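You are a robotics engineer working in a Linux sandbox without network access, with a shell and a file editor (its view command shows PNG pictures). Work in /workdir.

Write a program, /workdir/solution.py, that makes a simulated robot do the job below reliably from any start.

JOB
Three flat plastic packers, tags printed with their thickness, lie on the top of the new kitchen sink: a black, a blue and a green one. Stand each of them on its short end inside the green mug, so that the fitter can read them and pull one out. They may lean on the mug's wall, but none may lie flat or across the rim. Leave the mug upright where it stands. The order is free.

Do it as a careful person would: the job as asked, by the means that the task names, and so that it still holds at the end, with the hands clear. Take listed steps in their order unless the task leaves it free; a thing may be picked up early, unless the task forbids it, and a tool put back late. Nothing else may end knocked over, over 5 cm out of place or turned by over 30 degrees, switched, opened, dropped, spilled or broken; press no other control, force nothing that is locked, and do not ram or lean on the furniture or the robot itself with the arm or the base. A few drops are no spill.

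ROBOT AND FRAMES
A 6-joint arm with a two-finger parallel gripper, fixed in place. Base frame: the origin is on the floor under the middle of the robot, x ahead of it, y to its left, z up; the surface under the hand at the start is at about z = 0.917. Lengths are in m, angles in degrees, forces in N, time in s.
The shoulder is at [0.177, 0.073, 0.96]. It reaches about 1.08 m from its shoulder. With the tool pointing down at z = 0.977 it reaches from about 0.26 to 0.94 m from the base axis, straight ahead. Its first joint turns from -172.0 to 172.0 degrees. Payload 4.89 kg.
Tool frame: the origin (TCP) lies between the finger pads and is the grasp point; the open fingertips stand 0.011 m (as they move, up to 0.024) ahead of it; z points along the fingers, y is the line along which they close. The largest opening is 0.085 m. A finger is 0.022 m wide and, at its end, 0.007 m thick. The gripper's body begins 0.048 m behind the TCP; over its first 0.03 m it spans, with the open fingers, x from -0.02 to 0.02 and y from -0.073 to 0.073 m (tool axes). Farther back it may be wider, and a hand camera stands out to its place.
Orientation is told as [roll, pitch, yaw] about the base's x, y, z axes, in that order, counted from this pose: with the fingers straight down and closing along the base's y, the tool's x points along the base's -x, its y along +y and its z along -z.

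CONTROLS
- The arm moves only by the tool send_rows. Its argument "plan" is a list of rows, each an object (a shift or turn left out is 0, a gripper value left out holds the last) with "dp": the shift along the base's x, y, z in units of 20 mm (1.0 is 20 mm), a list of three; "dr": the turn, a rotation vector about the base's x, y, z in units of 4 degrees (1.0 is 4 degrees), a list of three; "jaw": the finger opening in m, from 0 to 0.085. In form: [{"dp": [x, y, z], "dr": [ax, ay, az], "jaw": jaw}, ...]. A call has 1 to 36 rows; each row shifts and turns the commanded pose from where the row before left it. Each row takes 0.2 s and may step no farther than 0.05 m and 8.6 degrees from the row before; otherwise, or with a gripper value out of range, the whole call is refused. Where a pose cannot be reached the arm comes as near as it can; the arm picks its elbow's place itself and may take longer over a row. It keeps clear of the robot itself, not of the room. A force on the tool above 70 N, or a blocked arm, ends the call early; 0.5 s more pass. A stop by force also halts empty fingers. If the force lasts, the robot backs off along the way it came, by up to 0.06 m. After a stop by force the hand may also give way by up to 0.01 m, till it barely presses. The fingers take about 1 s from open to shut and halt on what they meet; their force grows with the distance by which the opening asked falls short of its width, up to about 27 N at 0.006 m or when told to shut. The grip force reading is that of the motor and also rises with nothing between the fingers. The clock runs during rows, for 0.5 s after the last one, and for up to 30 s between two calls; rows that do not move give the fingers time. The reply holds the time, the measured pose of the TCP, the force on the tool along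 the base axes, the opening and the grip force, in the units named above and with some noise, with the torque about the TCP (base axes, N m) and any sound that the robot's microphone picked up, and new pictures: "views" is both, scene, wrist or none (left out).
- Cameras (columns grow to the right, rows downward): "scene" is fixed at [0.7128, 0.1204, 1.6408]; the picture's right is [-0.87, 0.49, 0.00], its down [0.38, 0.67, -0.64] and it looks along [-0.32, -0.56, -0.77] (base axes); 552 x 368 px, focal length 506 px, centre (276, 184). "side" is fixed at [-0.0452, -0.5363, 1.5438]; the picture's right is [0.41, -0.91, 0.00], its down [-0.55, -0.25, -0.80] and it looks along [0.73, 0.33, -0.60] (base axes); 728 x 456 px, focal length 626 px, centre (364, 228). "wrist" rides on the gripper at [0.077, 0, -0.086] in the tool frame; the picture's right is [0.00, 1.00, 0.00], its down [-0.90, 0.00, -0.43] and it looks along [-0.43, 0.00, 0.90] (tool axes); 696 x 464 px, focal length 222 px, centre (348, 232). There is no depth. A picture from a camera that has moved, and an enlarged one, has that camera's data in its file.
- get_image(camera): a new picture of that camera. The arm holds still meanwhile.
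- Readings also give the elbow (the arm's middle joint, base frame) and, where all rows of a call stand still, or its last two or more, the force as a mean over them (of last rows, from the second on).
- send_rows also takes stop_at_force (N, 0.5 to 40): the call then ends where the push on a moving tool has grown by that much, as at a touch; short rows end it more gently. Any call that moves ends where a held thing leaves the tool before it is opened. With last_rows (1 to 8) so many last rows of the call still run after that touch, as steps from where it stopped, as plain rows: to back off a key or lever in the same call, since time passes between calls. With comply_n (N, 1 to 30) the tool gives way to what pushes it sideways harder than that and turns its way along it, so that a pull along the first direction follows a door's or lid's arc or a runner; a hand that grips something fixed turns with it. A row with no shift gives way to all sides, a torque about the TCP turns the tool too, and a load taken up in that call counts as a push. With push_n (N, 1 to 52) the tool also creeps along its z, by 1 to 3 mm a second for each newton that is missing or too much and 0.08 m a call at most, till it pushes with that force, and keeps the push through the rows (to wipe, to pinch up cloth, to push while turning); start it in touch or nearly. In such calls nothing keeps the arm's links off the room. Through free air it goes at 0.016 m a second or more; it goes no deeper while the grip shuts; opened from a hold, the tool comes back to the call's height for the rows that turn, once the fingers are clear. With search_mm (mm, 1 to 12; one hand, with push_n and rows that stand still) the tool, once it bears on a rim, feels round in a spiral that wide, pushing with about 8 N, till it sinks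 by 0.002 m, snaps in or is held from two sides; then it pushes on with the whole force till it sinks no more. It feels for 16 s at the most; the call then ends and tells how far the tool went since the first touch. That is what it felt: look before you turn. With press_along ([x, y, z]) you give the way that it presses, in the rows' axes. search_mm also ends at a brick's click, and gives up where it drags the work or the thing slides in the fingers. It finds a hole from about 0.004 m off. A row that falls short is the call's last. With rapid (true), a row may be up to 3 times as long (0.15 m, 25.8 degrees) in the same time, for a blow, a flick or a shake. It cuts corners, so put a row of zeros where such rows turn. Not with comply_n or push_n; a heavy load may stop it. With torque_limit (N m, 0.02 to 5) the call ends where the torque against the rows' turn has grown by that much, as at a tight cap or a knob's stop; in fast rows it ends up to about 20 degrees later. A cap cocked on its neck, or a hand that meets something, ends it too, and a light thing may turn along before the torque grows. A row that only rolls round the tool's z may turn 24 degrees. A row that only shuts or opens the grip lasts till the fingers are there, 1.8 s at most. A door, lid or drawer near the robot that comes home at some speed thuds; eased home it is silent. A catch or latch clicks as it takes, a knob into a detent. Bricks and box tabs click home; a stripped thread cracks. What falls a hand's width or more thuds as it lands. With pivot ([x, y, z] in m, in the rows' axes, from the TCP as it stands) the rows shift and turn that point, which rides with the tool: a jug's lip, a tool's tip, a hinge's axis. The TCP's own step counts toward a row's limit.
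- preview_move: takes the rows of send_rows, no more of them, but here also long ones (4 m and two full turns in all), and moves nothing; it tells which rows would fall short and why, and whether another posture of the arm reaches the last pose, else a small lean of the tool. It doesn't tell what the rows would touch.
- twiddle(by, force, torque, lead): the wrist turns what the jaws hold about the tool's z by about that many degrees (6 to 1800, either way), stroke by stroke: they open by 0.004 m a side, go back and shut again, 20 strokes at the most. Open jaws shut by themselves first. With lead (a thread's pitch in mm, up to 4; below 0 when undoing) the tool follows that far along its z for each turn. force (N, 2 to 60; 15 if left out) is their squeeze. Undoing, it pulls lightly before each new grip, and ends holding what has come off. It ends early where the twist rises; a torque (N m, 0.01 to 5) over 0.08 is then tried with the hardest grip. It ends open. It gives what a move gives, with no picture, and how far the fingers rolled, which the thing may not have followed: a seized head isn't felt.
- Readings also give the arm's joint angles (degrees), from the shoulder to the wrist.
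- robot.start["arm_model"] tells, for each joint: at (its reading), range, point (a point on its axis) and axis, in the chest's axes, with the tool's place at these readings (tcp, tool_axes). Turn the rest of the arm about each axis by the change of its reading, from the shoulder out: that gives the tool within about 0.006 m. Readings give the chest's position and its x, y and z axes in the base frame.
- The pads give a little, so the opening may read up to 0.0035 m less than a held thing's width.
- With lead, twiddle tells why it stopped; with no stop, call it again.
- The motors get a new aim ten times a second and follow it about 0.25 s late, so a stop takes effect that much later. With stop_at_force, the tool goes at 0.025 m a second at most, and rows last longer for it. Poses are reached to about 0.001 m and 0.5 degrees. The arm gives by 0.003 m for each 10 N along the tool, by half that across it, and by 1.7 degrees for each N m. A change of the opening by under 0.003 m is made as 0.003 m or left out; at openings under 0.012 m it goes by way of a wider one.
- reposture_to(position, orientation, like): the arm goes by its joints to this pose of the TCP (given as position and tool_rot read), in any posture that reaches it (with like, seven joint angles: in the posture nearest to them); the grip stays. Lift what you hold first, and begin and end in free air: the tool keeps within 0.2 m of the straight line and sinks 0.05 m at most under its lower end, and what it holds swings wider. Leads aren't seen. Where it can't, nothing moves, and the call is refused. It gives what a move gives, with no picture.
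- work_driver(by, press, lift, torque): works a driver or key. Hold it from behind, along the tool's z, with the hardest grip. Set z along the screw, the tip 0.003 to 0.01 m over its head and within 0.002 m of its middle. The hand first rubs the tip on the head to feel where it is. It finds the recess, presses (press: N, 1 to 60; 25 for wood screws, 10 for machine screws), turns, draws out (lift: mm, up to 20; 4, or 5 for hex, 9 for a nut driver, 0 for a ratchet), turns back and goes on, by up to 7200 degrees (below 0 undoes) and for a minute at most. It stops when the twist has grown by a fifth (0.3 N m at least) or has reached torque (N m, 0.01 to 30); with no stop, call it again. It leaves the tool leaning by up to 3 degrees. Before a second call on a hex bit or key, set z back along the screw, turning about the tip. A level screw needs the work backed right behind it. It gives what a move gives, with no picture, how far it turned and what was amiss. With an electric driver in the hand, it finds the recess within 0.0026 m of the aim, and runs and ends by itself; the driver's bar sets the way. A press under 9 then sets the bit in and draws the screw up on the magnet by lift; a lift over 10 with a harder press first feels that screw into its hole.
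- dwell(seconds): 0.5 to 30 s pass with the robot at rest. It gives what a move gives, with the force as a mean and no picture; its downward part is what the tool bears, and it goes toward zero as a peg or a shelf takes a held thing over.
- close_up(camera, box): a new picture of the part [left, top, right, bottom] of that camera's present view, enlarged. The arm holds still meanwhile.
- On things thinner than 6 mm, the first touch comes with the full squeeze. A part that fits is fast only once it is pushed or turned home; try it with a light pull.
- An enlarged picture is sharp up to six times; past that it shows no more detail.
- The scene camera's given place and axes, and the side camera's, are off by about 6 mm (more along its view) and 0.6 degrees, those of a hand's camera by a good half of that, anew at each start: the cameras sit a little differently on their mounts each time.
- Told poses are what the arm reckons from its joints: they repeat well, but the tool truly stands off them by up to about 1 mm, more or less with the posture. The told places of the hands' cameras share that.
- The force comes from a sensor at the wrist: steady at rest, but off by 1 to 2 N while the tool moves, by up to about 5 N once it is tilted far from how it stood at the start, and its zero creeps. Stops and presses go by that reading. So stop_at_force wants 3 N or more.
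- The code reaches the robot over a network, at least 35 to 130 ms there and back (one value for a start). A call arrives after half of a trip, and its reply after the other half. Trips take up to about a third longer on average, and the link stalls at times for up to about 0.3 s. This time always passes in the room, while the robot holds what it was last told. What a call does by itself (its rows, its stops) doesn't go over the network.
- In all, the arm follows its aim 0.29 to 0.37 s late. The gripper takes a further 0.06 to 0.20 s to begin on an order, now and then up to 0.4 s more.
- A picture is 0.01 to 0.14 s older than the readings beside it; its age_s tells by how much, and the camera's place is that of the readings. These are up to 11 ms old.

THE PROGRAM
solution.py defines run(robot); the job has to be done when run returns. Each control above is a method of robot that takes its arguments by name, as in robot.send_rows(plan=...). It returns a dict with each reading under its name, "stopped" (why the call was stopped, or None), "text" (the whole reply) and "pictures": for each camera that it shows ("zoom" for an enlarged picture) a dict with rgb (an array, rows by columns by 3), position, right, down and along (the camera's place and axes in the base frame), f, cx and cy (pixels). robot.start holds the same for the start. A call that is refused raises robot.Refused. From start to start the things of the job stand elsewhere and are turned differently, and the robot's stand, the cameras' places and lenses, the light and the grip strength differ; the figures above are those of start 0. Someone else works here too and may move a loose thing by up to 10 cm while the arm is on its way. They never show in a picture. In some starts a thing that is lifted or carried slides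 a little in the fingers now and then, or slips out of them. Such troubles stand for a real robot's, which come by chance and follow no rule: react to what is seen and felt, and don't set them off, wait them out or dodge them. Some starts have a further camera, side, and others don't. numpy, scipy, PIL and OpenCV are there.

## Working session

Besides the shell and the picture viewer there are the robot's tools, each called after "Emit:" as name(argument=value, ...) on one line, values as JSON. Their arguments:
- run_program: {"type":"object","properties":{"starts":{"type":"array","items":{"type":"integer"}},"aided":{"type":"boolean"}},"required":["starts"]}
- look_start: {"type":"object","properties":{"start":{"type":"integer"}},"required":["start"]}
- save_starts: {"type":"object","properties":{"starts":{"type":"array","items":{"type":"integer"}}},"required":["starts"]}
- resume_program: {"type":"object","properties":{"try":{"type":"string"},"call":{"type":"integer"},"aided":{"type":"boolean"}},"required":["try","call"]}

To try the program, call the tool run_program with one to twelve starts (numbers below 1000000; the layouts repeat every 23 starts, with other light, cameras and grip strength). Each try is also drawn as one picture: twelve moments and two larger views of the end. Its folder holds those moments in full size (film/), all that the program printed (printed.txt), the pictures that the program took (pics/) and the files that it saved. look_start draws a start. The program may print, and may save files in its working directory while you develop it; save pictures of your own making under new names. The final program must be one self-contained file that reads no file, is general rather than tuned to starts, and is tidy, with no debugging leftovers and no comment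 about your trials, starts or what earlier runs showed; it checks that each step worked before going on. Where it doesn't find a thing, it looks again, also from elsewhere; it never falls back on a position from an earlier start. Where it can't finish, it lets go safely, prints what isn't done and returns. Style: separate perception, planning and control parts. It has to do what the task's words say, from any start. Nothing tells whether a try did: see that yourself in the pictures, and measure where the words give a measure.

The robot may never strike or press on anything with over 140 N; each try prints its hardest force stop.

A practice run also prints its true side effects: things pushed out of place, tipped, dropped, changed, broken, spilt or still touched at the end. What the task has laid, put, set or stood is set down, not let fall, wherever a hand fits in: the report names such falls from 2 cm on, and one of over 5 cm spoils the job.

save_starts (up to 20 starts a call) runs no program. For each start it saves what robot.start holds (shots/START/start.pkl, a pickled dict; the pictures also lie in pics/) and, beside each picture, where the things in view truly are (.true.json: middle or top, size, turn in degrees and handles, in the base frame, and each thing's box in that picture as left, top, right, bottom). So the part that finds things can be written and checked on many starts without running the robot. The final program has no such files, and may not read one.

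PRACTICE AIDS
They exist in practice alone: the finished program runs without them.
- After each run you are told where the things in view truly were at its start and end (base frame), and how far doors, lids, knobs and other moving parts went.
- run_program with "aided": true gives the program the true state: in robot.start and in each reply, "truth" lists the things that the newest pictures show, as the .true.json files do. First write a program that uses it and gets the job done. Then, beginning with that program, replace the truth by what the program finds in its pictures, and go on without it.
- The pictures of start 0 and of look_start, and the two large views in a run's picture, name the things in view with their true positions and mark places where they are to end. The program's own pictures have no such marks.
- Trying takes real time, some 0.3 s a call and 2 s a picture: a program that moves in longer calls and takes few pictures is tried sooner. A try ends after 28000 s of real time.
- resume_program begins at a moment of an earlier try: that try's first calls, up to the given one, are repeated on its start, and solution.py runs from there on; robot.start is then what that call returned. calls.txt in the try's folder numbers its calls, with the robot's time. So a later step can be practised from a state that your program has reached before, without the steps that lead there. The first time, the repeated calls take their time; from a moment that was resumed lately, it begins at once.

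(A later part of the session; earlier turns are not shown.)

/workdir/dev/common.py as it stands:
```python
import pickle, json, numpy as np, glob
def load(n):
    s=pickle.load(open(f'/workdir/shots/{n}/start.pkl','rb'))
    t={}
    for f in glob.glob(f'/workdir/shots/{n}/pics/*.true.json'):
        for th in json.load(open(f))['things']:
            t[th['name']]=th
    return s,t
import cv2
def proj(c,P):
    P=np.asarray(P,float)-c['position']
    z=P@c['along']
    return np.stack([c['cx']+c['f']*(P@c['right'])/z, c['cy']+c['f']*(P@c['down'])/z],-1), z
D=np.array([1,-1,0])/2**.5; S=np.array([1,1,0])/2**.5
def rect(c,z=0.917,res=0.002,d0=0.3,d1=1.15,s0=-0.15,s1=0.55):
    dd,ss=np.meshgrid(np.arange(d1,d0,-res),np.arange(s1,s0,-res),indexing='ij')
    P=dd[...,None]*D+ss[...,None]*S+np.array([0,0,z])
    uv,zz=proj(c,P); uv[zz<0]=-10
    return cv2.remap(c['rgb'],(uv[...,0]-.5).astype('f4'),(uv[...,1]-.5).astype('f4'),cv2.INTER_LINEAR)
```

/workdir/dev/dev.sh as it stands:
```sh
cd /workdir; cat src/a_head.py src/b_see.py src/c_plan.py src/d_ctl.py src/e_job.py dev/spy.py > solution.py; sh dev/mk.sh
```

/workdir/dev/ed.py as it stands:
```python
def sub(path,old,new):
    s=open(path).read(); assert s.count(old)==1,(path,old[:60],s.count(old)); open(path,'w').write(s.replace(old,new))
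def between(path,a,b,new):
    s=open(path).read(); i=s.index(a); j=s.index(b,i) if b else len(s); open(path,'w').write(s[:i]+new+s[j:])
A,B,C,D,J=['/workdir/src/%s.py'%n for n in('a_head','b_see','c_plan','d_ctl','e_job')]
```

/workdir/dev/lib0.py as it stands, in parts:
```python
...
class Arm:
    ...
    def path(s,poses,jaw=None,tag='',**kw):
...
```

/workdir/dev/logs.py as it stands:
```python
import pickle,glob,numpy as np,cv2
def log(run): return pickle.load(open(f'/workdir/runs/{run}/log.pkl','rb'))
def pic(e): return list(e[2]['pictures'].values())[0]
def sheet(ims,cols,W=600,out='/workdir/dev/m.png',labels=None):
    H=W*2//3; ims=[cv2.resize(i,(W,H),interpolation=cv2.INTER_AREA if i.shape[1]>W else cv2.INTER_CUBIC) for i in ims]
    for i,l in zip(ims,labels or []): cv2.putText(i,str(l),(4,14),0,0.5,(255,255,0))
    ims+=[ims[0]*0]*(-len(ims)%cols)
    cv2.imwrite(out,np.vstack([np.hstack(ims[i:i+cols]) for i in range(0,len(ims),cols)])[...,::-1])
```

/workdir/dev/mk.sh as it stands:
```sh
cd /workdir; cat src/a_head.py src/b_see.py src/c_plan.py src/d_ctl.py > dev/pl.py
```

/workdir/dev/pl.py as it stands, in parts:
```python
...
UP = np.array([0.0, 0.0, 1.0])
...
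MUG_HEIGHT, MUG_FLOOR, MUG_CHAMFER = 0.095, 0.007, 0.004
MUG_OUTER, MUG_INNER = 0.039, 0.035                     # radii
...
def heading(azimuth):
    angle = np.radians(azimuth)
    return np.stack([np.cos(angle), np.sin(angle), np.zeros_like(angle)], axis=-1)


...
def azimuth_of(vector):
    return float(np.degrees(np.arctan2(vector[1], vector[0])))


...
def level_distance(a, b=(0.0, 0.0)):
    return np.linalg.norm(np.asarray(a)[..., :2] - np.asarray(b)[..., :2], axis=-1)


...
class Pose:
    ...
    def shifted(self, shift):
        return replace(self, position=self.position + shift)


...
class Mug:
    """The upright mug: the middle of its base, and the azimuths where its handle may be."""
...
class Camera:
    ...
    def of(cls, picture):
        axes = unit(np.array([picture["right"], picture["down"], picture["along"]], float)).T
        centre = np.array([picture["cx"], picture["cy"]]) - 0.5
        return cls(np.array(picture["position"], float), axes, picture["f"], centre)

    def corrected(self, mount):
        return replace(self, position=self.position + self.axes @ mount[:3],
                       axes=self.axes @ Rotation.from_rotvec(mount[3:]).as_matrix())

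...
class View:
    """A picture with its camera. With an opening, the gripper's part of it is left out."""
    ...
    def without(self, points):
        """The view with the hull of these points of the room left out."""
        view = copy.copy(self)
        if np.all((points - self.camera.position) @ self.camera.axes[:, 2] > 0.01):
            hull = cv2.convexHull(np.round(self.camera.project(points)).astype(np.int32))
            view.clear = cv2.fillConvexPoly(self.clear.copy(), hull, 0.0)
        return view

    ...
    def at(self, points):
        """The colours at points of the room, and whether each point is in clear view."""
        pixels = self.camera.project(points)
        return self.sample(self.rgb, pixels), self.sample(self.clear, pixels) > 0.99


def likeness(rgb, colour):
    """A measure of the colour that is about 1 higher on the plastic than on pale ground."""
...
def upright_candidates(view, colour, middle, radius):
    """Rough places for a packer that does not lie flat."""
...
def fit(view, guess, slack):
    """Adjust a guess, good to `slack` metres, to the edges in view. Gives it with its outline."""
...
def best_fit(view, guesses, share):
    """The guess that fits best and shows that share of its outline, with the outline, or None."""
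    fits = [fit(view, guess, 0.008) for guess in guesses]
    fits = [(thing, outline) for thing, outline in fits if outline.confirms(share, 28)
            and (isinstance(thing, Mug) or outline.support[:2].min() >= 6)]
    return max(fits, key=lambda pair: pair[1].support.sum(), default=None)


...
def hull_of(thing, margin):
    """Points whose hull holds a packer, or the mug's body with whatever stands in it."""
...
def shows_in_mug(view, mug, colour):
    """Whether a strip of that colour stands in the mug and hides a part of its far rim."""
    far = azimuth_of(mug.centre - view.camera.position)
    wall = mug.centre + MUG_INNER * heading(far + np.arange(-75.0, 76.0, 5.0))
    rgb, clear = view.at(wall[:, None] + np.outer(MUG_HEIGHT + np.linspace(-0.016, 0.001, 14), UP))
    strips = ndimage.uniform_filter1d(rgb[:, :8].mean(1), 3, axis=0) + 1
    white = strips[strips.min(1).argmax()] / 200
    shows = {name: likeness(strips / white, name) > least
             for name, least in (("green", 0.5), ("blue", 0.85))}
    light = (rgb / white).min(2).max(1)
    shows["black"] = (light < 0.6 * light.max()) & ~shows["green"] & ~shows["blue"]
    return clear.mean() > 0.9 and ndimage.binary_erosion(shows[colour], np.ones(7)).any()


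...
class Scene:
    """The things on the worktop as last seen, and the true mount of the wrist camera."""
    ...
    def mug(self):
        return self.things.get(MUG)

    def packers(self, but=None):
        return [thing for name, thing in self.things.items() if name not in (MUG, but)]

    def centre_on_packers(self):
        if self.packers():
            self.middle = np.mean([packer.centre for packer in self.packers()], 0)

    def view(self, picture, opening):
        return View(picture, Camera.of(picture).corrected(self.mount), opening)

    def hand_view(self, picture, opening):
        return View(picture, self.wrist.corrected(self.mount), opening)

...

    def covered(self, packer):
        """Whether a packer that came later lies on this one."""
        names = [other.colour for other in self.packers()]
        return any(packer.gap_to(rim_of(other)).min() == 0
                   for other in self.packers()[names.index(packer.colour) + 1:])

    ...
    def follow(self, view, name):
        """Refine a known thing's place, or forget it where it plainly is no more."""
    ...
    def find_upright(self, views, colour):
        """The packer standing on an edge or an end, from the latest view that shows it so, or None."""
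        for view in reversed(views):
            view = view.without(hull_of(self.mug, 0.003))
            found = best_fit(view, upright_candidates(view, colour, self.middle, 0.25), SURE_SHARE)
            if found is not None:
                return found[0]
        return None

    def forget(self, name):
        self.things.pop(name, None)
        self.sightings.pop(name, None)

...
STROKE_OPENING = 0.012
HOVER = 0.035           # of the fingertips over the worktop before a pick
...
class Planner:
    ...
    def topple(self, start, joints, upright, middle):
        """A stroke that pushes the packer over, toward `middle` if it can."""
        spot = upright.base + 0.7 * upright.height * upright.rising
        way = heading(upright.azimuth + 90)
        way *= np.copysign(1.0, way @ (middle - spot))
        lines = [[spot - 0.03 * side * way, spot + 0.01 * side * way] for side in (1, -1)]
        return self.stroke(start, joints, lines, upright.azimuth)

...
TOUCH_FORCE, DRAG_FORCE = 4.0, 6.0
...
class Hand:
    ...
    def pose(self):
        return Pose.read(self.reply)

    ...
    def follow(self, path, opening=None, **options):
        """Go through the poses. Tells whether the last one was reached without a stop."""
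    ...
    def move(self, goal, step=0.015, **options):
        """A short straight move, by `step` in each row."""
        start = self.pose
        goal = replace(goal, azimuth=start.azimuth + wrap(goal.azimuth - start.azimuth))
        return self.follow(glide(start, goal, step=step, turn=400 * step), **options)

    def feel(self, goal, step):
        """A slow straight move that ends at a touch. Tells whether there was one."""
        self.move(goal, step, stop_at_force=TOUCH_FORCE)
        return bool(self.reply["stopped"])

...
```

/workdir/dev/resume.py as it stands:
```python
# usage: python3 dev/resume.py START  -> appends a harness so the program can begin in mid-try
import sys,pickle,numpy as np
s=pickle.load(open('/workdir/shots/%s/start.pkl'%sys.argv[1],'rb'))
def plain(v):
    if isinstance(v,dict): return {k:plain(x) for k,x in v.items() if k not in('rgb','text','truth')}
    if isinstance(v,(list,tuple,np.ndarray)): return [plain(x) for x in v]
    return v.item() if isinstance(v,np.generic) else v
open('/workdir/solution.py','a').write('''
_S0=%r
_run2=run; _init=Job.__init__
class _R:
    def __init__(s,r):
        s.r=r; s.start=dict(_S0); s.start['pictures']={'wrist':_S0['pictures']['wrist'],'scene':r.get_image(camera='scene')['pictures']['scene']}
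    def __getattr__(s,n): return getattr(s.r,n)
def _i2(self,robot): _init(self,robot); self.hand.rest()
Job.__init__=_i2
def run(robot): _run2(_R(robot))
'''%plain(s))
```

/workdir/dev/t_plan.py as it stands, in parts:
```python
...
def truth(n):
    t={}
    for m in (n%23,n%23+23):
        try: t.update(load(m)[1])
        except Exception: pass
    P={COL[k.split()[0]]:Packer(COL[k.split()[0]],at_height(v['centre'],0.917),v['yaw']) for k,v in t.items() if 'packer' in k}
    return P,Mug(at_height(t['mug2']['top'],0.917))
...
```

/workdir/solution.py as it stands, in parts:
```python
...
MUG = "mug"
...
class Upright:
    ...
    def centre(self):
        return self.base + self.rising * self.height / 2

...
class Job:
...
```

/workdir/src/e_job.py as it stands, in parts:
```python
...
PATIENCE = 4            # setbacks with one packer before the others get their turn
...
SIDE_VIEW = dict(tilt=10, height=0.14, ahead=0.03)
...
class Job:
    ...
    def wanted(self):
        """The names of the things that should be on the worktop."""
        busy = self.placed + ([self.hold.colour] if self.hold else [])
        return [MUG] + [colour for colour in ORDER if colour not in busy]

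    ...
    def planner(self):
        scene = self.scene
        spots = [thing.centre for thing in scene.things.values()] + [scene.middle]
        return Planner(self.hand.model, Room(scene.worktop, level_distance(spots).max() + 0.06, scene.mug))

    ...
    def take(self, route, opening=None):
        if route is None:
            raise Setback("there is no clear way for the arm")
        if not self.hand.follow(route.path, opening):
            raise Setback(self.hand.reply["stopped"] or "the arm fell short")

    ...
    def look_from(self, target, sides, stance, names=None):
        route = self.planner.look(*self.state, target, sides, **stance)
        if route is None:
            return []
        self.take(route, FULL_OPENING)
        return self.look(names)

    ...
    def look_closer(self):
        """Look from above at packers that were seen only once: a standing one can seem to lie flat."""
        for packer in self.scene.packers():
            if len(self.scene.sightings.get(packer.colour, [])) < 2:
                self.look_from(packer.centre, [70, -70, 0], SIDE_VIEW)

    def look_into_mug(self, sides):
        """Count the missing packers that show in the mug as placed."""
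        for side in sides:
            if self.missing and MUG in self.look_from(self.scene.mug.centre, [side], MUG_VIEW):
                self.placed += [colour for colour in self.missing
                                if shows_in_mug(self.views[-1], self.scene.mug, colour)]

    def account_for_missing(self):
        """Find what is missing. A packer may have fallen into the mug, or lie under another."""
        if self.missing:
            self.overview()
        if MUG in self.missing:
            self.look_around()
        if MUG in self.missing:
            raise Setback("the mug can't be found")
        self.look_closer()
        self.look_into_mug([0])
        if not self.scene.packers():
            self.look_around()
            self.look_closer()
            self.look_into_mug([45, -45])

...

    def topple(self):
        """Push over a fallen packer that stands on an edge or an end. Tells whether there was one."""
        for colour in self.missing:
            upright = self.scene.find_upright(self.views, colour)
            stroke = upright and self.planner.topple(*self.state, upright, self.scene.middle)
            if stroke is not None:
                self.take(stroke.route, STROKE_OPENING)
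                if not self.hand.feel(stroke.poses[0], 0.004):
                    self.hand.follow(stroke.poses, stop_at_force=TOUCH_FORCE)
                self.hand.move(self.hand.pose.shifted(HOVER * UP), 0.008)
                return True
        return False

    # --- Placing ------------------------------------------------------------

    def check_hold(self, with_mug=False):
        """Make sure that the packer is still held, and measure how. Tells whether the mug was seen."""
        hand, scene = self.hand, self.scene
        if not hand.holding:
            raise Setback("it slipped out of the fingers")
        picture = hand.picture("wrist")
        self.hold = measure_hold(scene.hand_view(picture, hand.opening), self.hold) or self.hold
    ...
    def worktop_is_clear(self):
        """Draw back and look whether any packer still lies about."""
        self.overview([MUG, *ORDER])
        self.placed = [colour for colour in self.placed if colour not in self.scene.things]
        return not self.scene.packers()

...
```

View /workdir/dev/m.png

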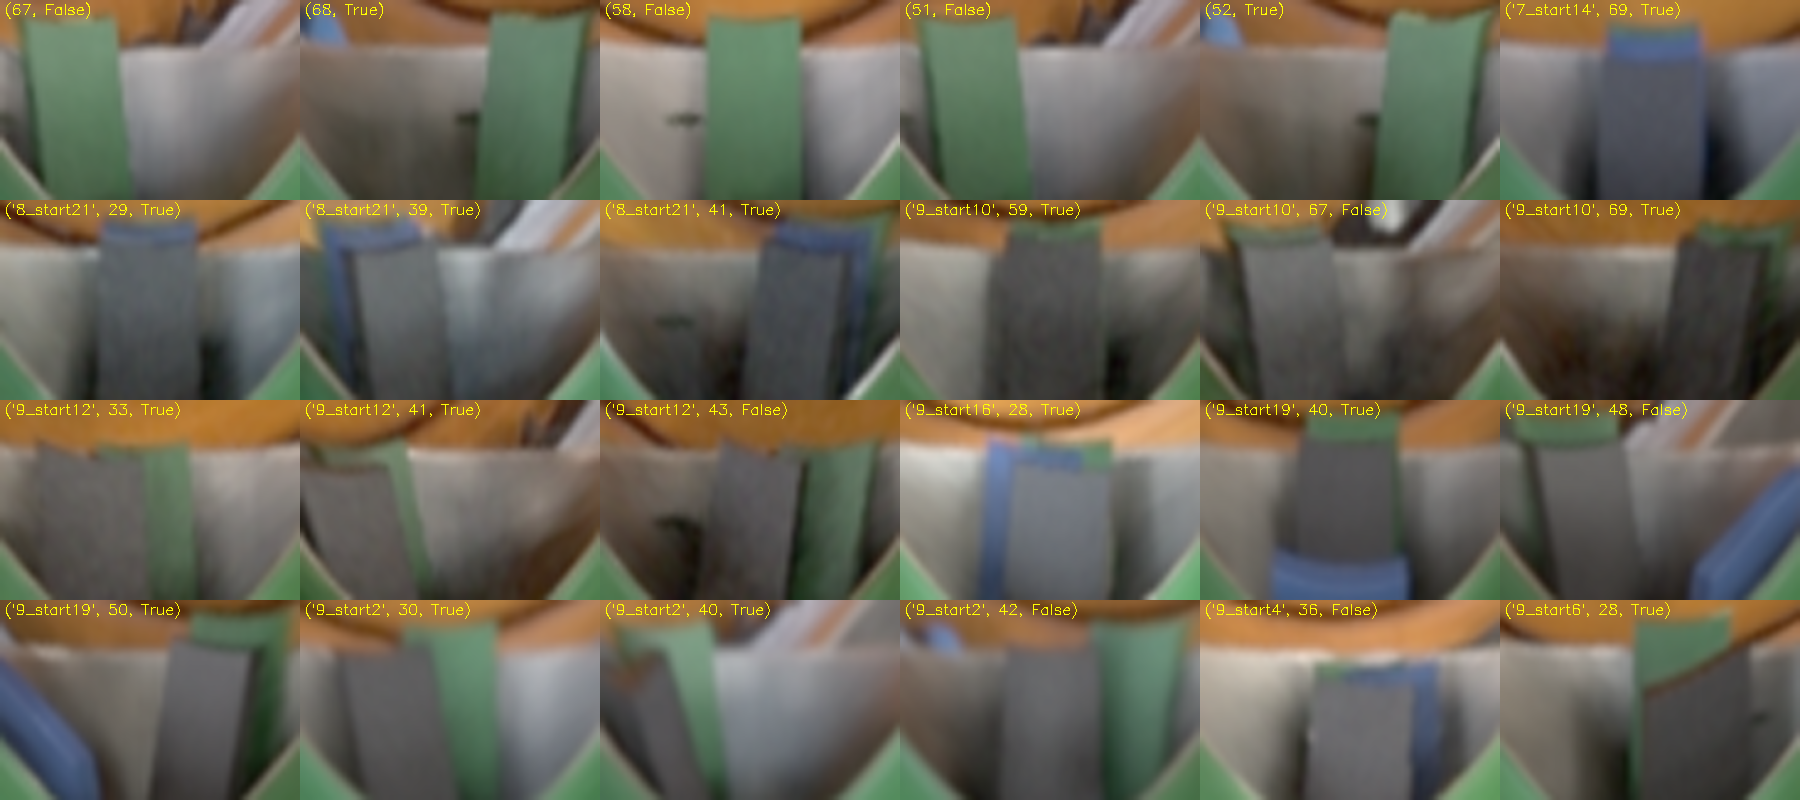

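```bash
cd /workdir && cat > dev/t_w2.py <<'EOF'
import sys; sys.path.insert(0,'/workdir/dev')
from t_see import *
np.set_printoptions(linewidth=220,precision=2,suppress=True)
def feats(view,mug):
    far = azimuth_of(mug.centre - view.camera.position)
    wall = mug.centre + MUG_INNER * heading(far + np.arange(-75.0, 76.0, 5.0))
    rgb, clear = view.at(wall[:, None] + np.outer(MUG_HEIGHT + np.linspace(-0.016, 0.001, 14), UP))
    strips = ndimage.uniform_filter1d(rgb[:, :8].mean(1), 3, axis=0) + 1
    white = strips[strips.min(1).argmax()] / 200
    shows = {name: likeness(strips / white, name) > least for name, least in (("green", 0.5), ("blue", 0.85))}
    light = (rgb / white).min(2).max(1)
    b = (light < 0.6 * light.max()) & ~shows["green"] & ~shows["blue"]
    run=ndimage.binary_opening(b,np.ones(7))
    if not run.any(): return None
    g=rgb[run].sum(2); r=np.median(g[:,:3].mean(1)/g[:,6:9].mean(1))
    # sharpest step along the rim at the ends of the run
    s=rgb[:,:10].mean(1); d=np.linalg.norm(s[2:]-s[:-2],axis=1)/np.linalg.norm(s[run].mean(0))
    i=np.flatnonzero(run); ends=[d[max(0,j-3):j+2].max() for j in (i[0],i[-1])]
    return round(float(r),2),int(run.sum()),np.round(ends,2).tolist()
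L=log('011_start22'); m=pickle.load(open('runs/011_start22/mount.pkl','rb'))
for k in (68,52,35):
    e=L[k]; v=View(pic(e),Camera.of(pic(e)).corrected(m),0.085); mug=fit(v,Mug(np.array([0.7,-0.487,0.917])),0.005)[0]
    print('FALSE',k,feats(v,mug))
D=pickle.load(open('dev/inmug.pkl','rb'))
print([feats(View(p,Camera.of(p).corrected(m),0.085),mug) for r,k,tag,p,m,mug,inside in D if inside])
EOF
python3 dev/t_w2.py
```

```text
FALSE 68 (0.67, 7, [0.11999999731779099, 0.07999999821186066])
FALSE 52 (0.77, 7, [0.07999999821186066, 0.18000000715255737])
FALSE 35 None
[(0.85, 18, [0.7699999809265137, 2.2899999618530273]), (0.86, 16, [0.6399999856948853, 0.800000011920929]), (0.88, 14, [0.1899999976158142, 0.550000011920929]), (0.79, 12, [1.0099999904632568, 0.1899999976158142]), (0.85, 15, [0.5600000023841858, 0.7799999713897705]), (0.9, 12, [0.44999998807907104, 0.25999999046325684]), (0.89, 13, [0.3700000047683716, 0.6899999976158142]), (0.85, 15, [0.5299999713897705, 0.41999998688697815]), (0.81, 15, [0.7300000190734863, 0.9399999976158142]), (0.9, 11, [0.14000000059604645, 0.6000000238418579]), (0.84, 13, [0.33000001311302185, 0.9399999976158142]), (0.87, 12, [0.20000000298023224, 0.6800000071525574]), (0.8, 14, [0.5099999904632568, 1.0700000524520874]), (0.89, 15, [0.6200000047683716, 0.7699999809265137]), (0.8, 14, [0.6000000238418579, 0.18000000715255737]), (0.88, 12, [0.20999999344348907, 0.5600000023841858]), (0.8, 15, [0.46000000834465027, 0.8299999833106995]), (0.87, 15, [0.5099999904632568, 0.75]), (0.91, 13, [0.41999998688697815, 0.4099999964237213]), (0.87, 14, [0.6000000238418579, 0.6000000238418579]), (0.83, 14, [0.5799999833106995, 0.6600000262260437]), (0.74, 14, [0.5299999713897705, 0.5400000214576721]), (0.73, 14, [0.46000000834465027, 0.6299999952316284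]), (0.75, 14, [0.17000000178813934, 0.6200000047683716]), (0.87, 9, [0.20999999344348907, 0.5400000214576721]), (0.9, 15, [0.6200000047683716, 0.800000011920929]), (0.85, 13, [0.4099999964237213, 0.6800000071525574]), (0.87, 16, [0.9100000262260437, 0.6399999856948853]), (0.74, 14, [1.190000057220459, 0.6399999856948853]), (0.69, 14, [1.2799999713897705, 0.20000000298023224]), None, (0.58, 21, [0.20999999344348907, 0.2800000011920929]), (0.85, 13, [0.23999999463558197, 0.15000000596046448]), (0.92, 11, [0.5400000214576721, 0.550000011920929]), None, (0.87, 15, [0.23999999463558197, 0.5299999713897705]), (0.93, 7, [0.05000000074505806, 0.25999999046325684]), (0.83, 12, [0.7799999713897705, 0.7400000095367432]), (0.85, 12, [0.8500000238418579, 0.6499999761581421]), None, (0.81, 8, [0.3799999952316284, 0.7300000190734863]), (0.88, 14, [0.4399999976158142, 0.25]), (0.73, 9, [0.1599999964237213, 0.5799999833106995]), None, (0.91, 15, [0.5899999737739563, 0.6899999976158142]), None, (0.88, 17, [0.6000000238418579, 0.7900000214576721]), None]
```

```bash
cd /workdir && cat > /tmp/e2.py <<'EOF'
from ed import *
sub(B,'''    return clear.mean() > 0.9 and ndimage.binary_erosion(shows[colour], np.ones(7)).any()
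''','''    breadth = 9 if colour == "black" else 7
    return clear.mean() > 0.9 and ndimage.binary_erosion(shows[colour], np.ones(breadth)).any()
''')
between(B,'    def centre_on_packers','    def view(self','''    def centre_on_packers(self):
        """Set the middle of the work; a find that lies far from the other things does not count."""
        spots = [thing.centre for thing in self.things.values()]
        near = [packer.centre for packer in self.packers()
                if level_distance(packer.centre, np.median(spots + [self.middle], 0)) < 0.3]
        if near:
            self.middle = np.mean(near, 0)

''')
sub(J,'''            self.look_closer()
            self.look_into_mug([45, -45])

''','''            self.look_closer()

''')
sub(J,'''        """Draw back and look whether any packer still lies about."""
''','''        """Draw back and look whether any packer still lies about."""
        self.look_into_mug([45, -45])
''')
EOF
PYTHONPATH=dev python3 /tmp/e2.py && sh dev/mk.sh && sh dev/dev.sh && python3 dev/resume.py 22
```

```text
(no output)
```

Emit:
resume_program(try="009_start22", call=101, aided=true)

```text
start 22: the program ran to its end; ended at 2593 s after 497 calls; force stops 0; side effects: none; picture: runs/012_start22/film.png
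truly, at the start (base frame, m): six millimetre packer middle [0.57, -0.532, 0.92], turned 158.0 degrees; mug2 top [0.702, -0.489, 0.924], turned -67.0 degrees; five millimetre packer middle [0.414, -0.346, 0.919], turned 137.0 degrees; four millimetre packer middle [0.486, -0.271, 0.919], turned -178.0 degrees
truly, at the end (base frame, m): six millimetre packer middle [0.591, -0.432, 0.967], turned -35.0 degrees; mug2 top [0.702, -0.489, 0.924], turned -67.0 degrees; five millimetre packer middle [0.613, -0.444, 0.967], turned 145.0 degrees; four millimetre packer middle [0.72, -0.501, 0.973], turned -34.0 degrees; mug middle [0.708, -0.506, 0.964], turned -67.0 degrees
284.2 Setback (survey): the things were not seen well enough
385.6 Setback (survey): the things were not seen well enough
501.4 Setback (survey): the things were not seen well enough
580.0 Setback (survey): the things were not seen well enough
664.1 Setback (survey): the things were not seen well enough
758.7 Setback (survey): the things were not seen well enough
845.5 Setback (survey): the things were not seen well enough
947.0 Setback (survey): the things were not seen well enough
1040.4 Setback (survey): the things were not seen well enough
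1136.3 Setback (survey): the things were not seen well enough
1242.7 Setback (survey): the things were not seen well enough
1301.8 Setback (survey): the things were not seen well enough
1371.8 Setback (survey): the things were not seen well enough
1477.4 Setback (survey): the things were not seen well enough
1582.4 Setback (survey): the things were not seen well enough
1678.0 Setback (survey): the things were not seen well enough
1746.9 Setback (survey): the things were not seen well enough
1810.8 Setback (survey): the things were not seen well enough
1869.0 Setback (survey): the things were not seen well enough
1943.4 Setback (survey): the things were not seen well enough
2002.1 Setback (survey): the things were not seen well enough
2062.0 Setback (survey): the things were not seen well enough
2155.8 Setback (survey): the things were not seen well enough
2259.1 Setback (survey): the things were not seen well enough
2355.5 Setback (survey): the things were not seen well enough
2437.6 Setback (survey): the things were not seen well enough
2506.1 Setback (survey): the things were not seen well enough
2586.7 Setback (survey): the things were not seen well enough
2593.4 Not seen standing in the mug: green, blue, black
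```

```bash
cd /workdir && cat >> dev/resume.py <<'EOF'
if len(sys.argv)>2:
    sys.path.insert(0,'/workdir/dev')
    from t_plan import truth
    P,mug=truth(int(sys.argv[1])); m=pickle.load(open('/workdir/runs/%s/mount.pkl'%sys.argv[2],'rb'))
    open('/workdir/solution.py','a').write('''
MAX_STEPS=9
def _i3(self,robot):
    _i2(self,robot); s=self.scene; s.mount=np.array(%r); s.calibrated=True; s.middle=np.array(%r); s.things[MUG]=Mug(np.array(%r))
Job.__init__=_i3
'''%(m.tolist(),np.mean([p.centre for p in P.values()],0).tolist(),mug.centre.tolist()))
EOF
sh dev/dev.sh && python3 dev/resume.py 22 009_start22 && python3 -c "import solution"
```

```text
(no output)
```

Emit:
resume_program(try="009_start22", call=101, aided=true)

```text
start 22: the program ran to its end; ended at 298 s after 40 calls; force stops 0; side effects: none; picture: runs/013_start22/film.png
truly, at the start (base frame, m): six millimetre packer middle [0.57, -0.532, 0.92], turned 158.0 degrees; mug2 top [0.702, -0.489, 0.924], turned -67.0 degrees; five millimetre packer middle [0.414, -0.346, 0.919], turned 137.0 degrees; four millimetre packer middle [0.486, -0.271, 0.919], turned -178.0 degrees
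truly, at the end (base frame, m): six millimetre packer middle [0.589, -0.404, 0.931], turned 135.0 degrees; mug2 top [0.702, -0.489, 0.924], turned -67.0 degrees; five millimetre packer middle [0.655, -0.456, 0.919], turned -116.0 degrees; four millimetre packer middle [0.72, -0.501, 0.973], turned -34.0 degrees; mug middle [0.708, -0.506, 0.964], turned -67.0 degrees
231.0 Setback (black): the arm fell short
241.3 Setback (black): the arm fell short
264.6 Setback (blue): there is no clear way for the arm
277.9 Setback (blue): there is no clear way for the arm
281.5 Setback (blue): there is no clear way for the arm
285.1 Setback (blue): there is no clear way for the arm
288.6 Setback (blue): there is no clear way for the arm
292.1 Setback (blue): there is no clear way for the arm
295.6 Setback (blue): there is no clear way for the arm
297.8 Not seen standing in the mug: blue, black
```

```bash
cd /workdir && cut -c1-250 runs/013_start22/log.txt | head -60; python3 - <<'EOF'
import sys; sys.path.insert(0,'dev')
from logs import *
L=log('013_start22'); ks=list(range(min(9,len(L))))
sheet([pic(L[k])['rgb'] for k in ks],3,W=600,labels=ks)
EOF
```

```text
1 _i3/_i2 dwell 0 197.4 [0.5725, -0.4206, 1.1294] [0.2, -52.4, -34.9] F [-0.9, -2.4, 0.7] w 0.0197 0.0  
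2 account_for_missing/overview/look_from send_ 9 199.9 [0.4004, -0.3384, 1.1076] [0.1, -20.0, -26.9] F [-0.1, -1.4, 1.2] w 0.0852 0.0  
3 account_for_missing/overview/look_from/look picture 0
      SEE mug[ 0.702 -0.489] e0.0; green:LOST; blue:LOST; black[ 0.6381 -0.4562]151.6 e53.0
4 account_for_missing/look_closer/look_from send_ 26 208.7 [0.5655, -0.3694, 1.0564] [0.1, 10.0, 34.6] F [-1.2, 0.4, -0.3] w 0.0852 0.0  
5 account_for_missing/look_closer/look_from/look picture 1
      SEE mug[ 0.702 -0.489] e0.0; green:LOST; blue:LOST; black(old)[ 0.6381 -0.4562]151.6 e53.0
6 account_for_missing/look_into_mug/look_from send_ 36 219.1 [0.5466, -0.3799, 1.108] [-0.4, -49.8, -34.5] F [-0.4, -2.3, 0.3] w 0.0852 0.1  
7 account_for_missing/look_into_mug/look_from send_ 6 221.0 [0.6452, -0.4495, 1.1066] [0.2, -50.1, -34.9] F [-0.1, -2.5, 1.0] w 0.0852 0.0  
8 account_for_missing/look_into_mug/look_from/look picture 2
      SEE mug[ 0.7006 -0.4879] e1.7; green:LOST; blue:LOST; black(old)[ 0.6381 -0.4562]151.6 e53.0
9 pick send_ 33 231.0 [0.5986, -0.4369, 1.0023] [0.4, 34.6, 152.2] F [1.2, -11.7, 50.0] w 0.0444 4.3  
>>> Setback (black): the arm fell short
10 recover dwell 0 232.1 [0.5986, -0.4369, 1.0023] [0.4, 34.6, 152.1] F [1.4, -11.5, 49.9] w 0.0444 5.0  
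11 account_for_missing/overview/look_from send_ 36 241.3 [0.3493, -0.2802, 1.0544] [-0.2, -5.0, -75.8] F [-0.3, -0.2, -0.3] w 0.0852 0.2  
>>> Setback (black): the arm fell short
12 recover dwell 0 242.5 [0.3493, -0.2803, 1.0544] [-0.2, -5.0, -75.8] F [-0.4, -0.3, -0.2] w 0.0852 0.1  
13 account_for_missing/overview/look_from send_ 9 245.0 [0.4008, -0.3389, 1.1062] [-0.1, -19.9, -26.4] F [-0.9, -0.4, 0.1] w 0.0852 0.1  
14 account_for_missing/overview/look_from/look picture 3
      SEE mug[ 0.7006 -0.4879] e1.7; blue:LOST; black(old)[ 0.6381 -0.4562]151.6 e71.7
15 account_for_missing/look_closer/look_from send_ 26 252.9 [0.565, -0.3698, 1.0575] [0.3, 9.9, 34.2] F [-0.9, -0.3, -0.2] w 0.0852 0.1  
16 account_for_missing/look_closer/look_from/look picture 4
      SEE mug[ 0.7006 -0.4879] e1.7; blue:LOST; black(old)[ 0.6381 -0.4562]151.6 e71.7
17 account_for_missing/look_into_mug/look_from send_ 36 262.7 [0.5461, -0.3792, 1.1063] [-0.6, -50.1, -34.3] F [-0.9, -2.3, 1.0] w 0.0852 0.0  
18 account_for_missing/look_into_mug/look_from send_ 6 264.6 [0.6429, -0.448, 1.107] [0.0, -50.0, -34.9] F [-0.7, -2.1, 0.8] w 0.0852 0.0  
19 account_for_missing/look_into_mug/look_from/look picture 5
      SEE mug[ 0.7007 -0.4879] e1.7; blue[ 0.6548 -0.4557]64.2 e0.3; black(old)[ 0.6381 -0.4562]151.6 e71.7
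>>> Setback (blue): there is no clear way for the arm
20 recover dwell 0 267.7 [0.6428, -0.4479, 1.1071] [0.0, -50.1, -34.9] F [-0.4, -1.5, 0.8] w 0.0852 0.2  
21 account_for_missing/look_closer/look_from send_ 36 276.0 [0.4716, -0.3082, 1.0573] [-0.1, 10.3, 34.2] F [-0.7, 0.5, -0.4] w 0.0852 0.0  
22 account_for_missing/look_closer/look_from send_ 6 277.9 [0.5662, -0.37, 1.0576] [0.3, 10.1, 34.8] F [-0.8, 0.0, -0.2] w 0.0852 0.1  
23 account_for_missing/look_closer/look_from/look picture 6
      SEE mug[ 0.7007 -0.4879] e1.7; blue[ 0.6547 -0.4565]64.0 e0.5; black(old)[ 0.6381 -0.4562]151.6 e71.7
>>> Setback (blue): there is no clear way for the arm
24 recover dwell 0 280.2 [0.566, -0.3699, 1.0577] [0.3, 10.1, 34.8] F [-0.8, -0.2, 0.0] w 0.0852 0.1  
25 account_for_missing/look_closer/look_from send_ 2 281.5 [0.5649, -0.3699, 1.0569] [-0.4, 9.8, 34.2] F [-0.8, 0.0, 0.3] w 0.0852 0.0  
26 account_for_missing/look_closer/look_from/look picture 7
      SEE mug[ 0.7007 -0.4879] e1.7; blue[ 0.6551 -0.4565]64.0 e0.5; black(old)[ 0.6381 -0.4562]151.6 e71.7
>>> Setback (blue): there is no clear way for the arm
27 recover dwell 0 283.8 [0.5649, -0.3699, 1.0569] [-0.3, 9.8, 34.2] F [-0.6, 0.1, 0.2] w 0.0852 0.1  
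28 account_for_missing/look_closer/look_from send_ 2 285.1 [0.5658, -0.3687, 1.0569] [0.3, 10.1, 34.3] F [-0.9, -0.1, 0.2] w 0.0852 0.1  
29 account_for_missing/look_closer/look_from/look picture 8
      SEE mug[ 0.7007 -0.4879] e1.7; blue[ 0.6548 -0.4565]64.0 e0.6; black(old)[ 0.6381 -0.4562]151.6 e71.7
>>> Setback (blue): there is no clear way for the arm
30 recover dwell 0 287.3 [0.5658, -0.3687, 1.0569] [0.3, 10.1, 34.3] F [-1.1, -0.3, 0.0] w 0.0852 0.1  
31 account_for_missing/look_closer/look_from send_ 2 288.6 [0.5647, -0.3698, 1.0568] [-0.4, 9.8, 34.7] F [-0.3, 0.3, -0.2] w 0.0852 0.1  
32 account_for_missing/look_closer/look_from/look picture 9
      SEE mug[ 0.7007 -0.4879] e1.7; blue[ 0.6547 -0.4567]64.0 e0.7; black(old)[ 0.6381 -0.4562]151.6 e71.7
>>> Setback (blue): there is no clear way for the arm
33 recover dwell 0 290.8 [0.5647, -0.3698, 1.0567] [-0.4, 9.8, 34.7] F [-0.8, 0.2, -0.2] w 0.0852 0.0  
34 account_for_missing/look_closer/look_from send_ 2 292.1 [0.5658, -0.3693, 1.0574] [0.3, 10.1, 34.3] F [-0.7, -0.3, -0.1] w 0.0852 0.0  
35 account_for_missing/look_closer/look_from/look picture 10
      SEE mug[ 0.7007 -0.4879] e1.7; blue[ 0.6547 -0.4565]63.9 e0.6; black(old)[ 0.6381 -0.4562]151.6 e71.7
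>>> Setback (blue): there is no clear way for the arm
36 recover dwell 0 294.3 [0.5658, -0.3693, 1.0574] [0.3, 10.1, 34.3] F [-0.9, -0.4, -0.2] w 0.0852 0.1  
37 account_for_missing/look_closer/look_from send_ 2 295.6 [0.5649, -0.3696, 1.0574] [0.3, 10.1, 34.3] F [-0.4, -0.1, 0.1] w 0.0852 0.1  
38 account_for_missing/look_closer/look_from/look picture 11
      SEE mug[ 0.7007 -0.4879] e1.7; blue[ 0.6548 -0.4564]64.0 e0.5; black(old)[ 0.6381 -0.4562]151.6 e71.7
>>> Setback (blue): there is no clear way for the arm
39 recover dwell 0 297.8 [0.5649, -0.3696, 1.0574] [0.3, 10.1, 34.3] F [-0.3, -0.1, -0.1] w 0.0852 0.0  
```

View /workdir/dev/m.png

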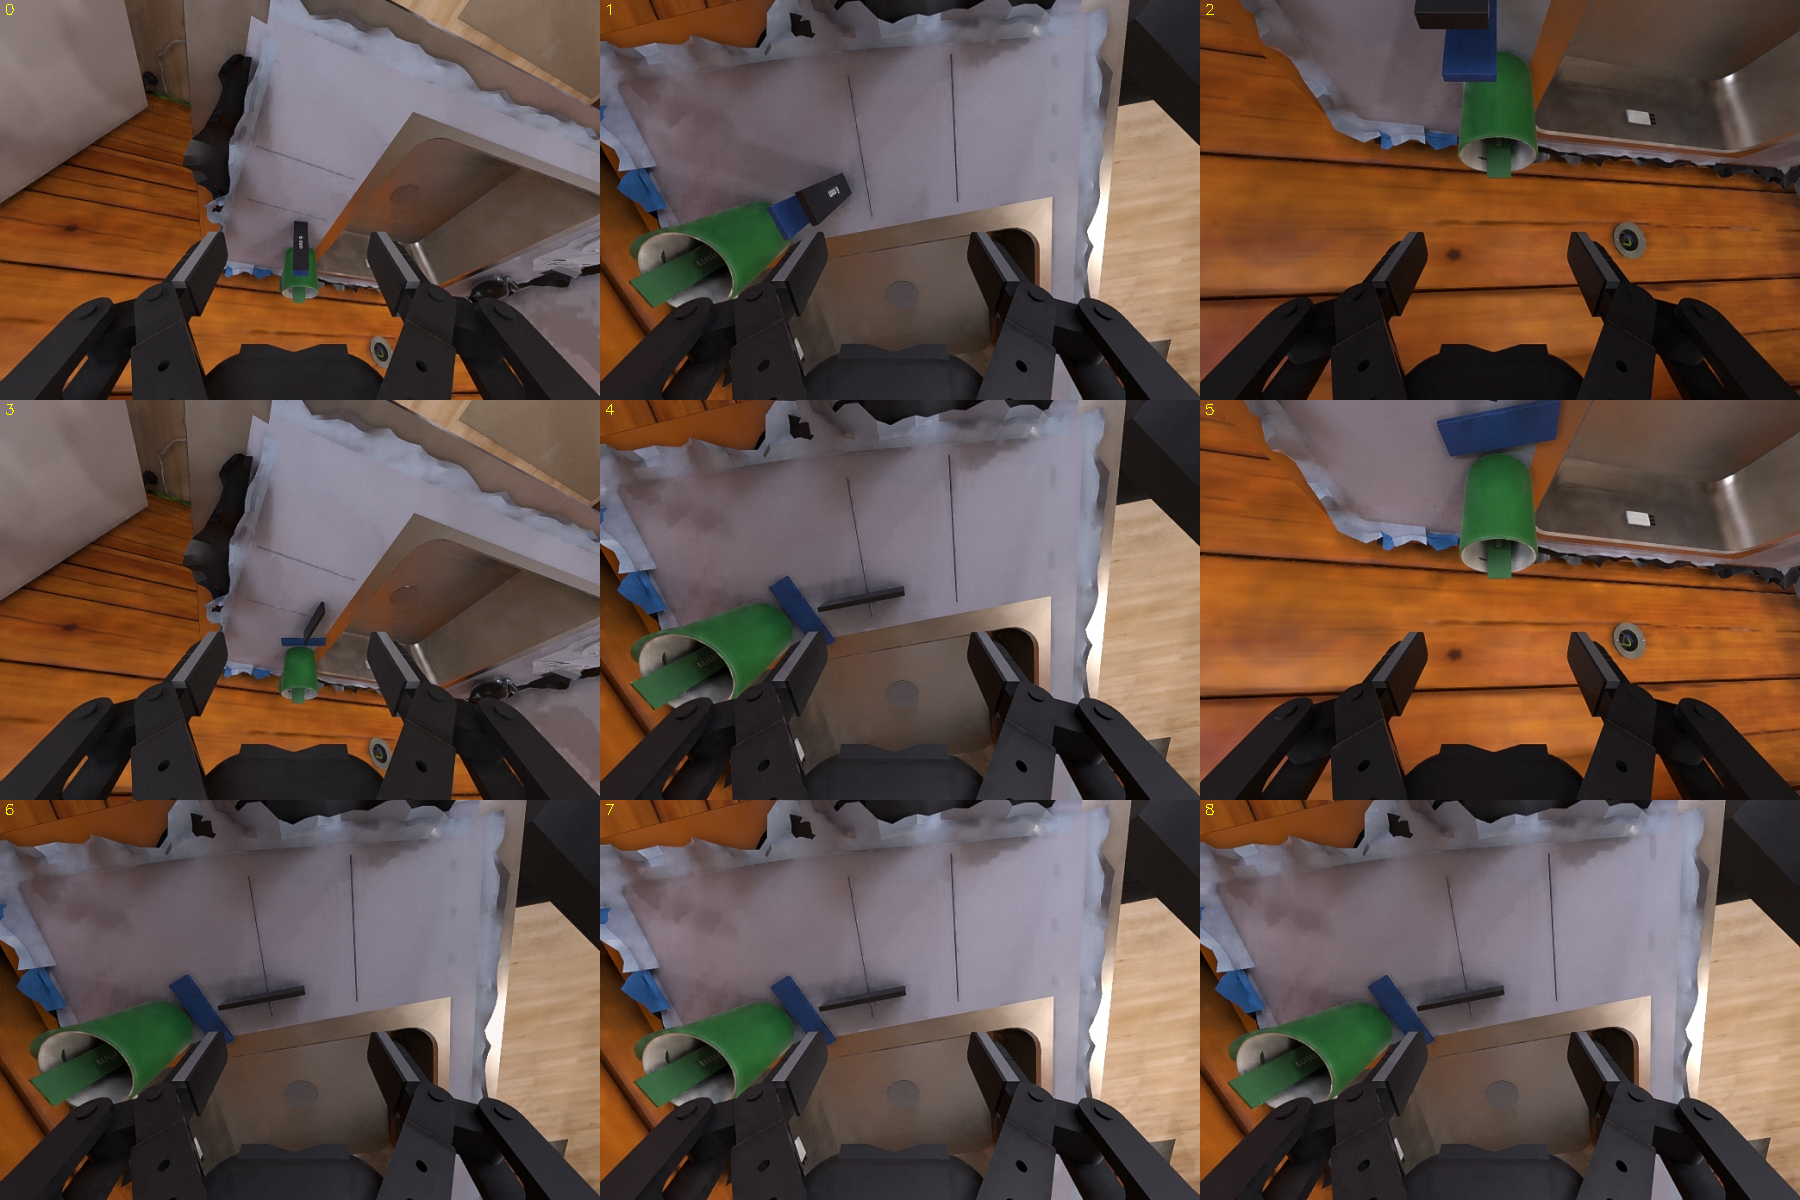

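```bash
cd /workdir && cat > /tmp/e3.py <<'EOF'
from ed import *
sub(B,'''            view = view.without(hull_of(self.mug, 0.003))
            found = best_fit(view, upright''','''            if colour == self.mug.colour:
                view = view.without(hull_of(self.mug, 0.003))
            found = best_fit(view, upright''')
sub(B,'''    def covered(self, packer):''','''    def seen_twice(self, name):
        return len(self.sightings.get(name, [])) > 1

    def covered(self, packer):''')
between(J,'''        for packer in self.scene.packers():
            if len(self.scene.sightings''','    def look_into_mug','''        for packer, side in product(self.scene.packers(), (70, -70)):
            if not self.scene.seen_twice(packer.colour):
                self.look_from(packer.centre, [side], SIDE_VIEW)

''')
between(J,'    def topple(self)','    # --- Placing','''    def topple(self):
        """Push over a fallen packer that stands on an edge or an end. Tells whether there was one."""
        hand, scene = self.hand, self.scene
        for colour in self.wanted[1:]:
            if scene.seen_twice(colour) or self.setbacks[colour] >= 2 * PATIENCE:
                continue
            upright = scene.find_upright(self.views, colour)
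            stroke = upright and self.planner.topple(*self.state, upright, scene.middle)
            if stroke is not None:
                self.setbacks[colour] += 1
                scene.forget(colour)
                self.take(stroke.route, STROKE_OPENING)
                if not hand.feel(stroke.poses[0], 0.004):
                    hand.follow(stroke.poses, stop_at_force=TOUCH_FORCE)
                hand.move(hand.pose.shifted(HOVER * UP), 0.008)
                return True
        return False

''')
sub(J,'''        if not self.scene.packers():
            return not self.topple() and self.worktop_is_clear()
''','''        if self.topple():
            return False
        if not self.scene.packers():
            return self.worktop_is_clear()
''')
EOF
PYTHONPATH=dev python3 /tmp/e3.py && sh dev/mk.sh && cat > dev/t_u.py <<'EOF'
import sys; sys.path.insert(0,'/workdir/dev')
from t_see import *
from common import load
r='013_start22'; L=log(r); m=pickle.load(open(f'/workdir/runs/{r}/mount.pkl','rb')); sc=Scene(load(0)[0]); sc.mount=m; sc.middle=np.array([0.49,-0.383,0.917]); sc.things['mug']=Mug(np.array([0.702,-0.489,0.917]))
for k in (0,1,2,3,4):
  for c in ('black','blue'):
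    v=sc.view(pic(L[k]),0.085); out=[]
    for g in upright_candidates(v,c,sc.middle,0.25):
        t,o=fit(v,g,0.008); out.append('%s h%.3f az%.0f l%.0f %s/%d'%(t.base[:2].round(3),t.height,t.azimuth,t.lean,o.support,len(o.points)))
    print(k,c,sc.find_upright([v],c) is not None,out)
EOF
python3 dev/t_u.py
```

```text
0 black True ['[ 0.595 -0.434] h0.100 az59 l-0 [16 16  8  8]/48', '[ 0.327 -0.368] h0.100 az-25 l-6 [11 11  3  4]/48', '[ 0.355 -0.414] h0.100 az-9 l-9 [ 9 14  4  0]/48', '[ 0.359 -0.414] h0.100 az40 l9 [ 9 12  5  0]/48', '[ 0.392 -0.455] h0.100 az10 l-4 [3 6 2 2]/48']
0 blue False ['[ 0.714 -0.641] h0.028 az47 l-25 [10  8  8  0]/37', '[ 0.727 -0.599] h0.028 az93 l-1 [13  3  8  2]/48', '[ 0.732 -0.612] h0.028 az104 l-16 [13  3  0  1]/48', '[ 0.619 -0.445] h0.100 az53 l1 [16 13  8  0]/48', '[ 0.736 -0.512] h0.028 az10 l-0 [6 2 8 8]/48']
1 black True ['[ 0.594 -0.434] h0.100 az55 l0 [15 16  8  8]/48', '[ 0.68  -0.491] h0.100 az53 l0 [0 2 0 8]/48', '[ 0.303 -0.256] h0.028 az45 l21 [ 1 15  8  0]/36', '[ 0.694 -0.47 ] h0.100 az130 l4 [1 0 3 1]/43', '[ 0.675 -0.533] h0.100 az112 l4 [1 3 5 3]/48']
1 blue False ['[ 0.709 -0.636] h0.028 az60 l0 [3 1 2 0]/38', '[ 0.617 -0.448] h0.100 az55 l-1 [ 0 13  8  3]/48', '[ 0.648 -0.464] h0.100 az56 l-70 [1 0 0 8]/48', '[ 0.654 -0.464] h0.100 az59 l-22 [7 0 6 8]/48', '[ 0.738 -0.597] h0.028 az71 l-6 [6 3 0 2]/48']
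2 black False ['[ 0.673 -0.521] h0.100 az155 l-2 [3 6 3 2]/48', '[ 0.732 -0.446] h0.100 az42 l1 [2 5 8 1]/48', '[ 0.682 -0.547] h0.028 az107 l13 [1 5 1 1]/48', '[ 0.696 -0.555] h0.100 az37 l-1 [3 4 8 1]/48', '[ 0.633 -0.491] h0.100 az37 l3 [1 0 6 0]/48']
2 blue False ['[ 0.653 -0.51 ] h0.100 az-10 l1 [12  6  1  0]/48', '[ 0.618 -0.447] h0.100 az57 l-1 [8 5 6 0]/25', '[ 0.714 -0.639] h0.028 az46 l-13 [5 9 5 0]/48', '[ 0.733 -0.607] h0.028 az77 l-4 [8 3 0 3]/48', '[ 0.652 -0.504] h0.028 az99 l2 [2 2 8 0]/48']
3 black True ['[ 0.326 -0.368] h0.100 az-25 l-5 [11 11  3  4]/48', '[ 0.343 -0.385] h0.100 az81 l6 [10 13  1  0]/48', '[ 0.587 -0.406] h0.028 az136 l-1 [16 16  8  8]/48', '[ 0.358 -0.414] h0.100 az40 l9 [ 9 12  6  0]/48', '[ 0.678 -0.445] h0.100 az147 l6 [ 8 10  8  0]/48']
3 blue True ['[ 0.643 -0.451] h0.028 az64 l-29 [16 14  6  6]/48', '[ 0.708 -0.632] h0.028 az32 l-1 [9 8 7 0]/37', '[ 0.739 -0.601] h0.028 az58 l-23 [5 8 0 7]/48', '[ 0.727 -0.598] h0.028 az94 l-1 [13  3  8  2]/48', '[ 0.646 -0.388] h0.028 az92 l-0 [4 2 0 0]/46']
4 black True ['[ 0.588 -0.406] h0.028 az135 l1 [15 15  8  7]/48', '[ 0.679 -0.527] h0.100 az107 l-1 [1 3 1 6]/48', '[ 0.305 -0.258] h0.028 az45 l-3 [ 1 15  8  0]/35', '[ 0.648 -0.5  ] h0.100 az-6 l1 [2 5 1 0]/48', '[ 0.737 -0.578] h0.028 az37 l6 [4 2 0 1]/48']
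4 blue False ['[ 0.714 -0.64 ] h0.028 az48 l-11 [2 8 6 0]/40', '[ 0.643 -0.449] h0.028 az64 l18 [10 11  0  6]/30', '[ 0.735 -0.59 ] h0.028 az69 l-0 [7 0 0 2]/48', '[ 0.605 -0.44 ] h0.100 az60 l1 [1 0 7 0]/47', '[ 0.629 -0.483] h0.100 az68 l34 [0 5 1 8]/48']
```

```bash
cd /workdir && sh dev/dev.sh && python3 dev/resume.py 22 009_start22 && python3 -c "import solution"
```

```text
(no output)
```

Emit:
resume_program(try="009_start22", call=101, aided=true)

```text
start 22: the program ran to its end; ended at 530 s after 122 calls; force stops 0; side effects: none; picture: runs/014_start22/film.png
truly, at the start (base frame, m): six millimetre packer middle [0.57, -0.532, 0.92], turned 158.0 degrees; mug2 top [0.702, -0.489, 0.924], turned -67.0 degrees; five millimetre packer middle [0.414, -0.346, 0.919], turned 137.0 degrees; four millimetre packer middle [0.486, -0.271, 0.919], turned -178.0 degrees
truly, at the end (base frame, m): six millimetre packer middle [0.711, -0.496, 0.973], turned 146.0 degrees; mug2 top [0.702, -0.489, 0.924], turned -67.0 degrees; five millimetre packer middle [0.704, -0.491, 0.972], turned -35.0 degrees; four millimetre packer middle [0.719, -0.501, 0.973], turned -34.0 degrees; mug middle [0.708, -0.506, 0.964], turned -67.0 degrees
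342.4 Setback (black): a fingertip came down on something
530.2 All three packers stand in the mug.
```

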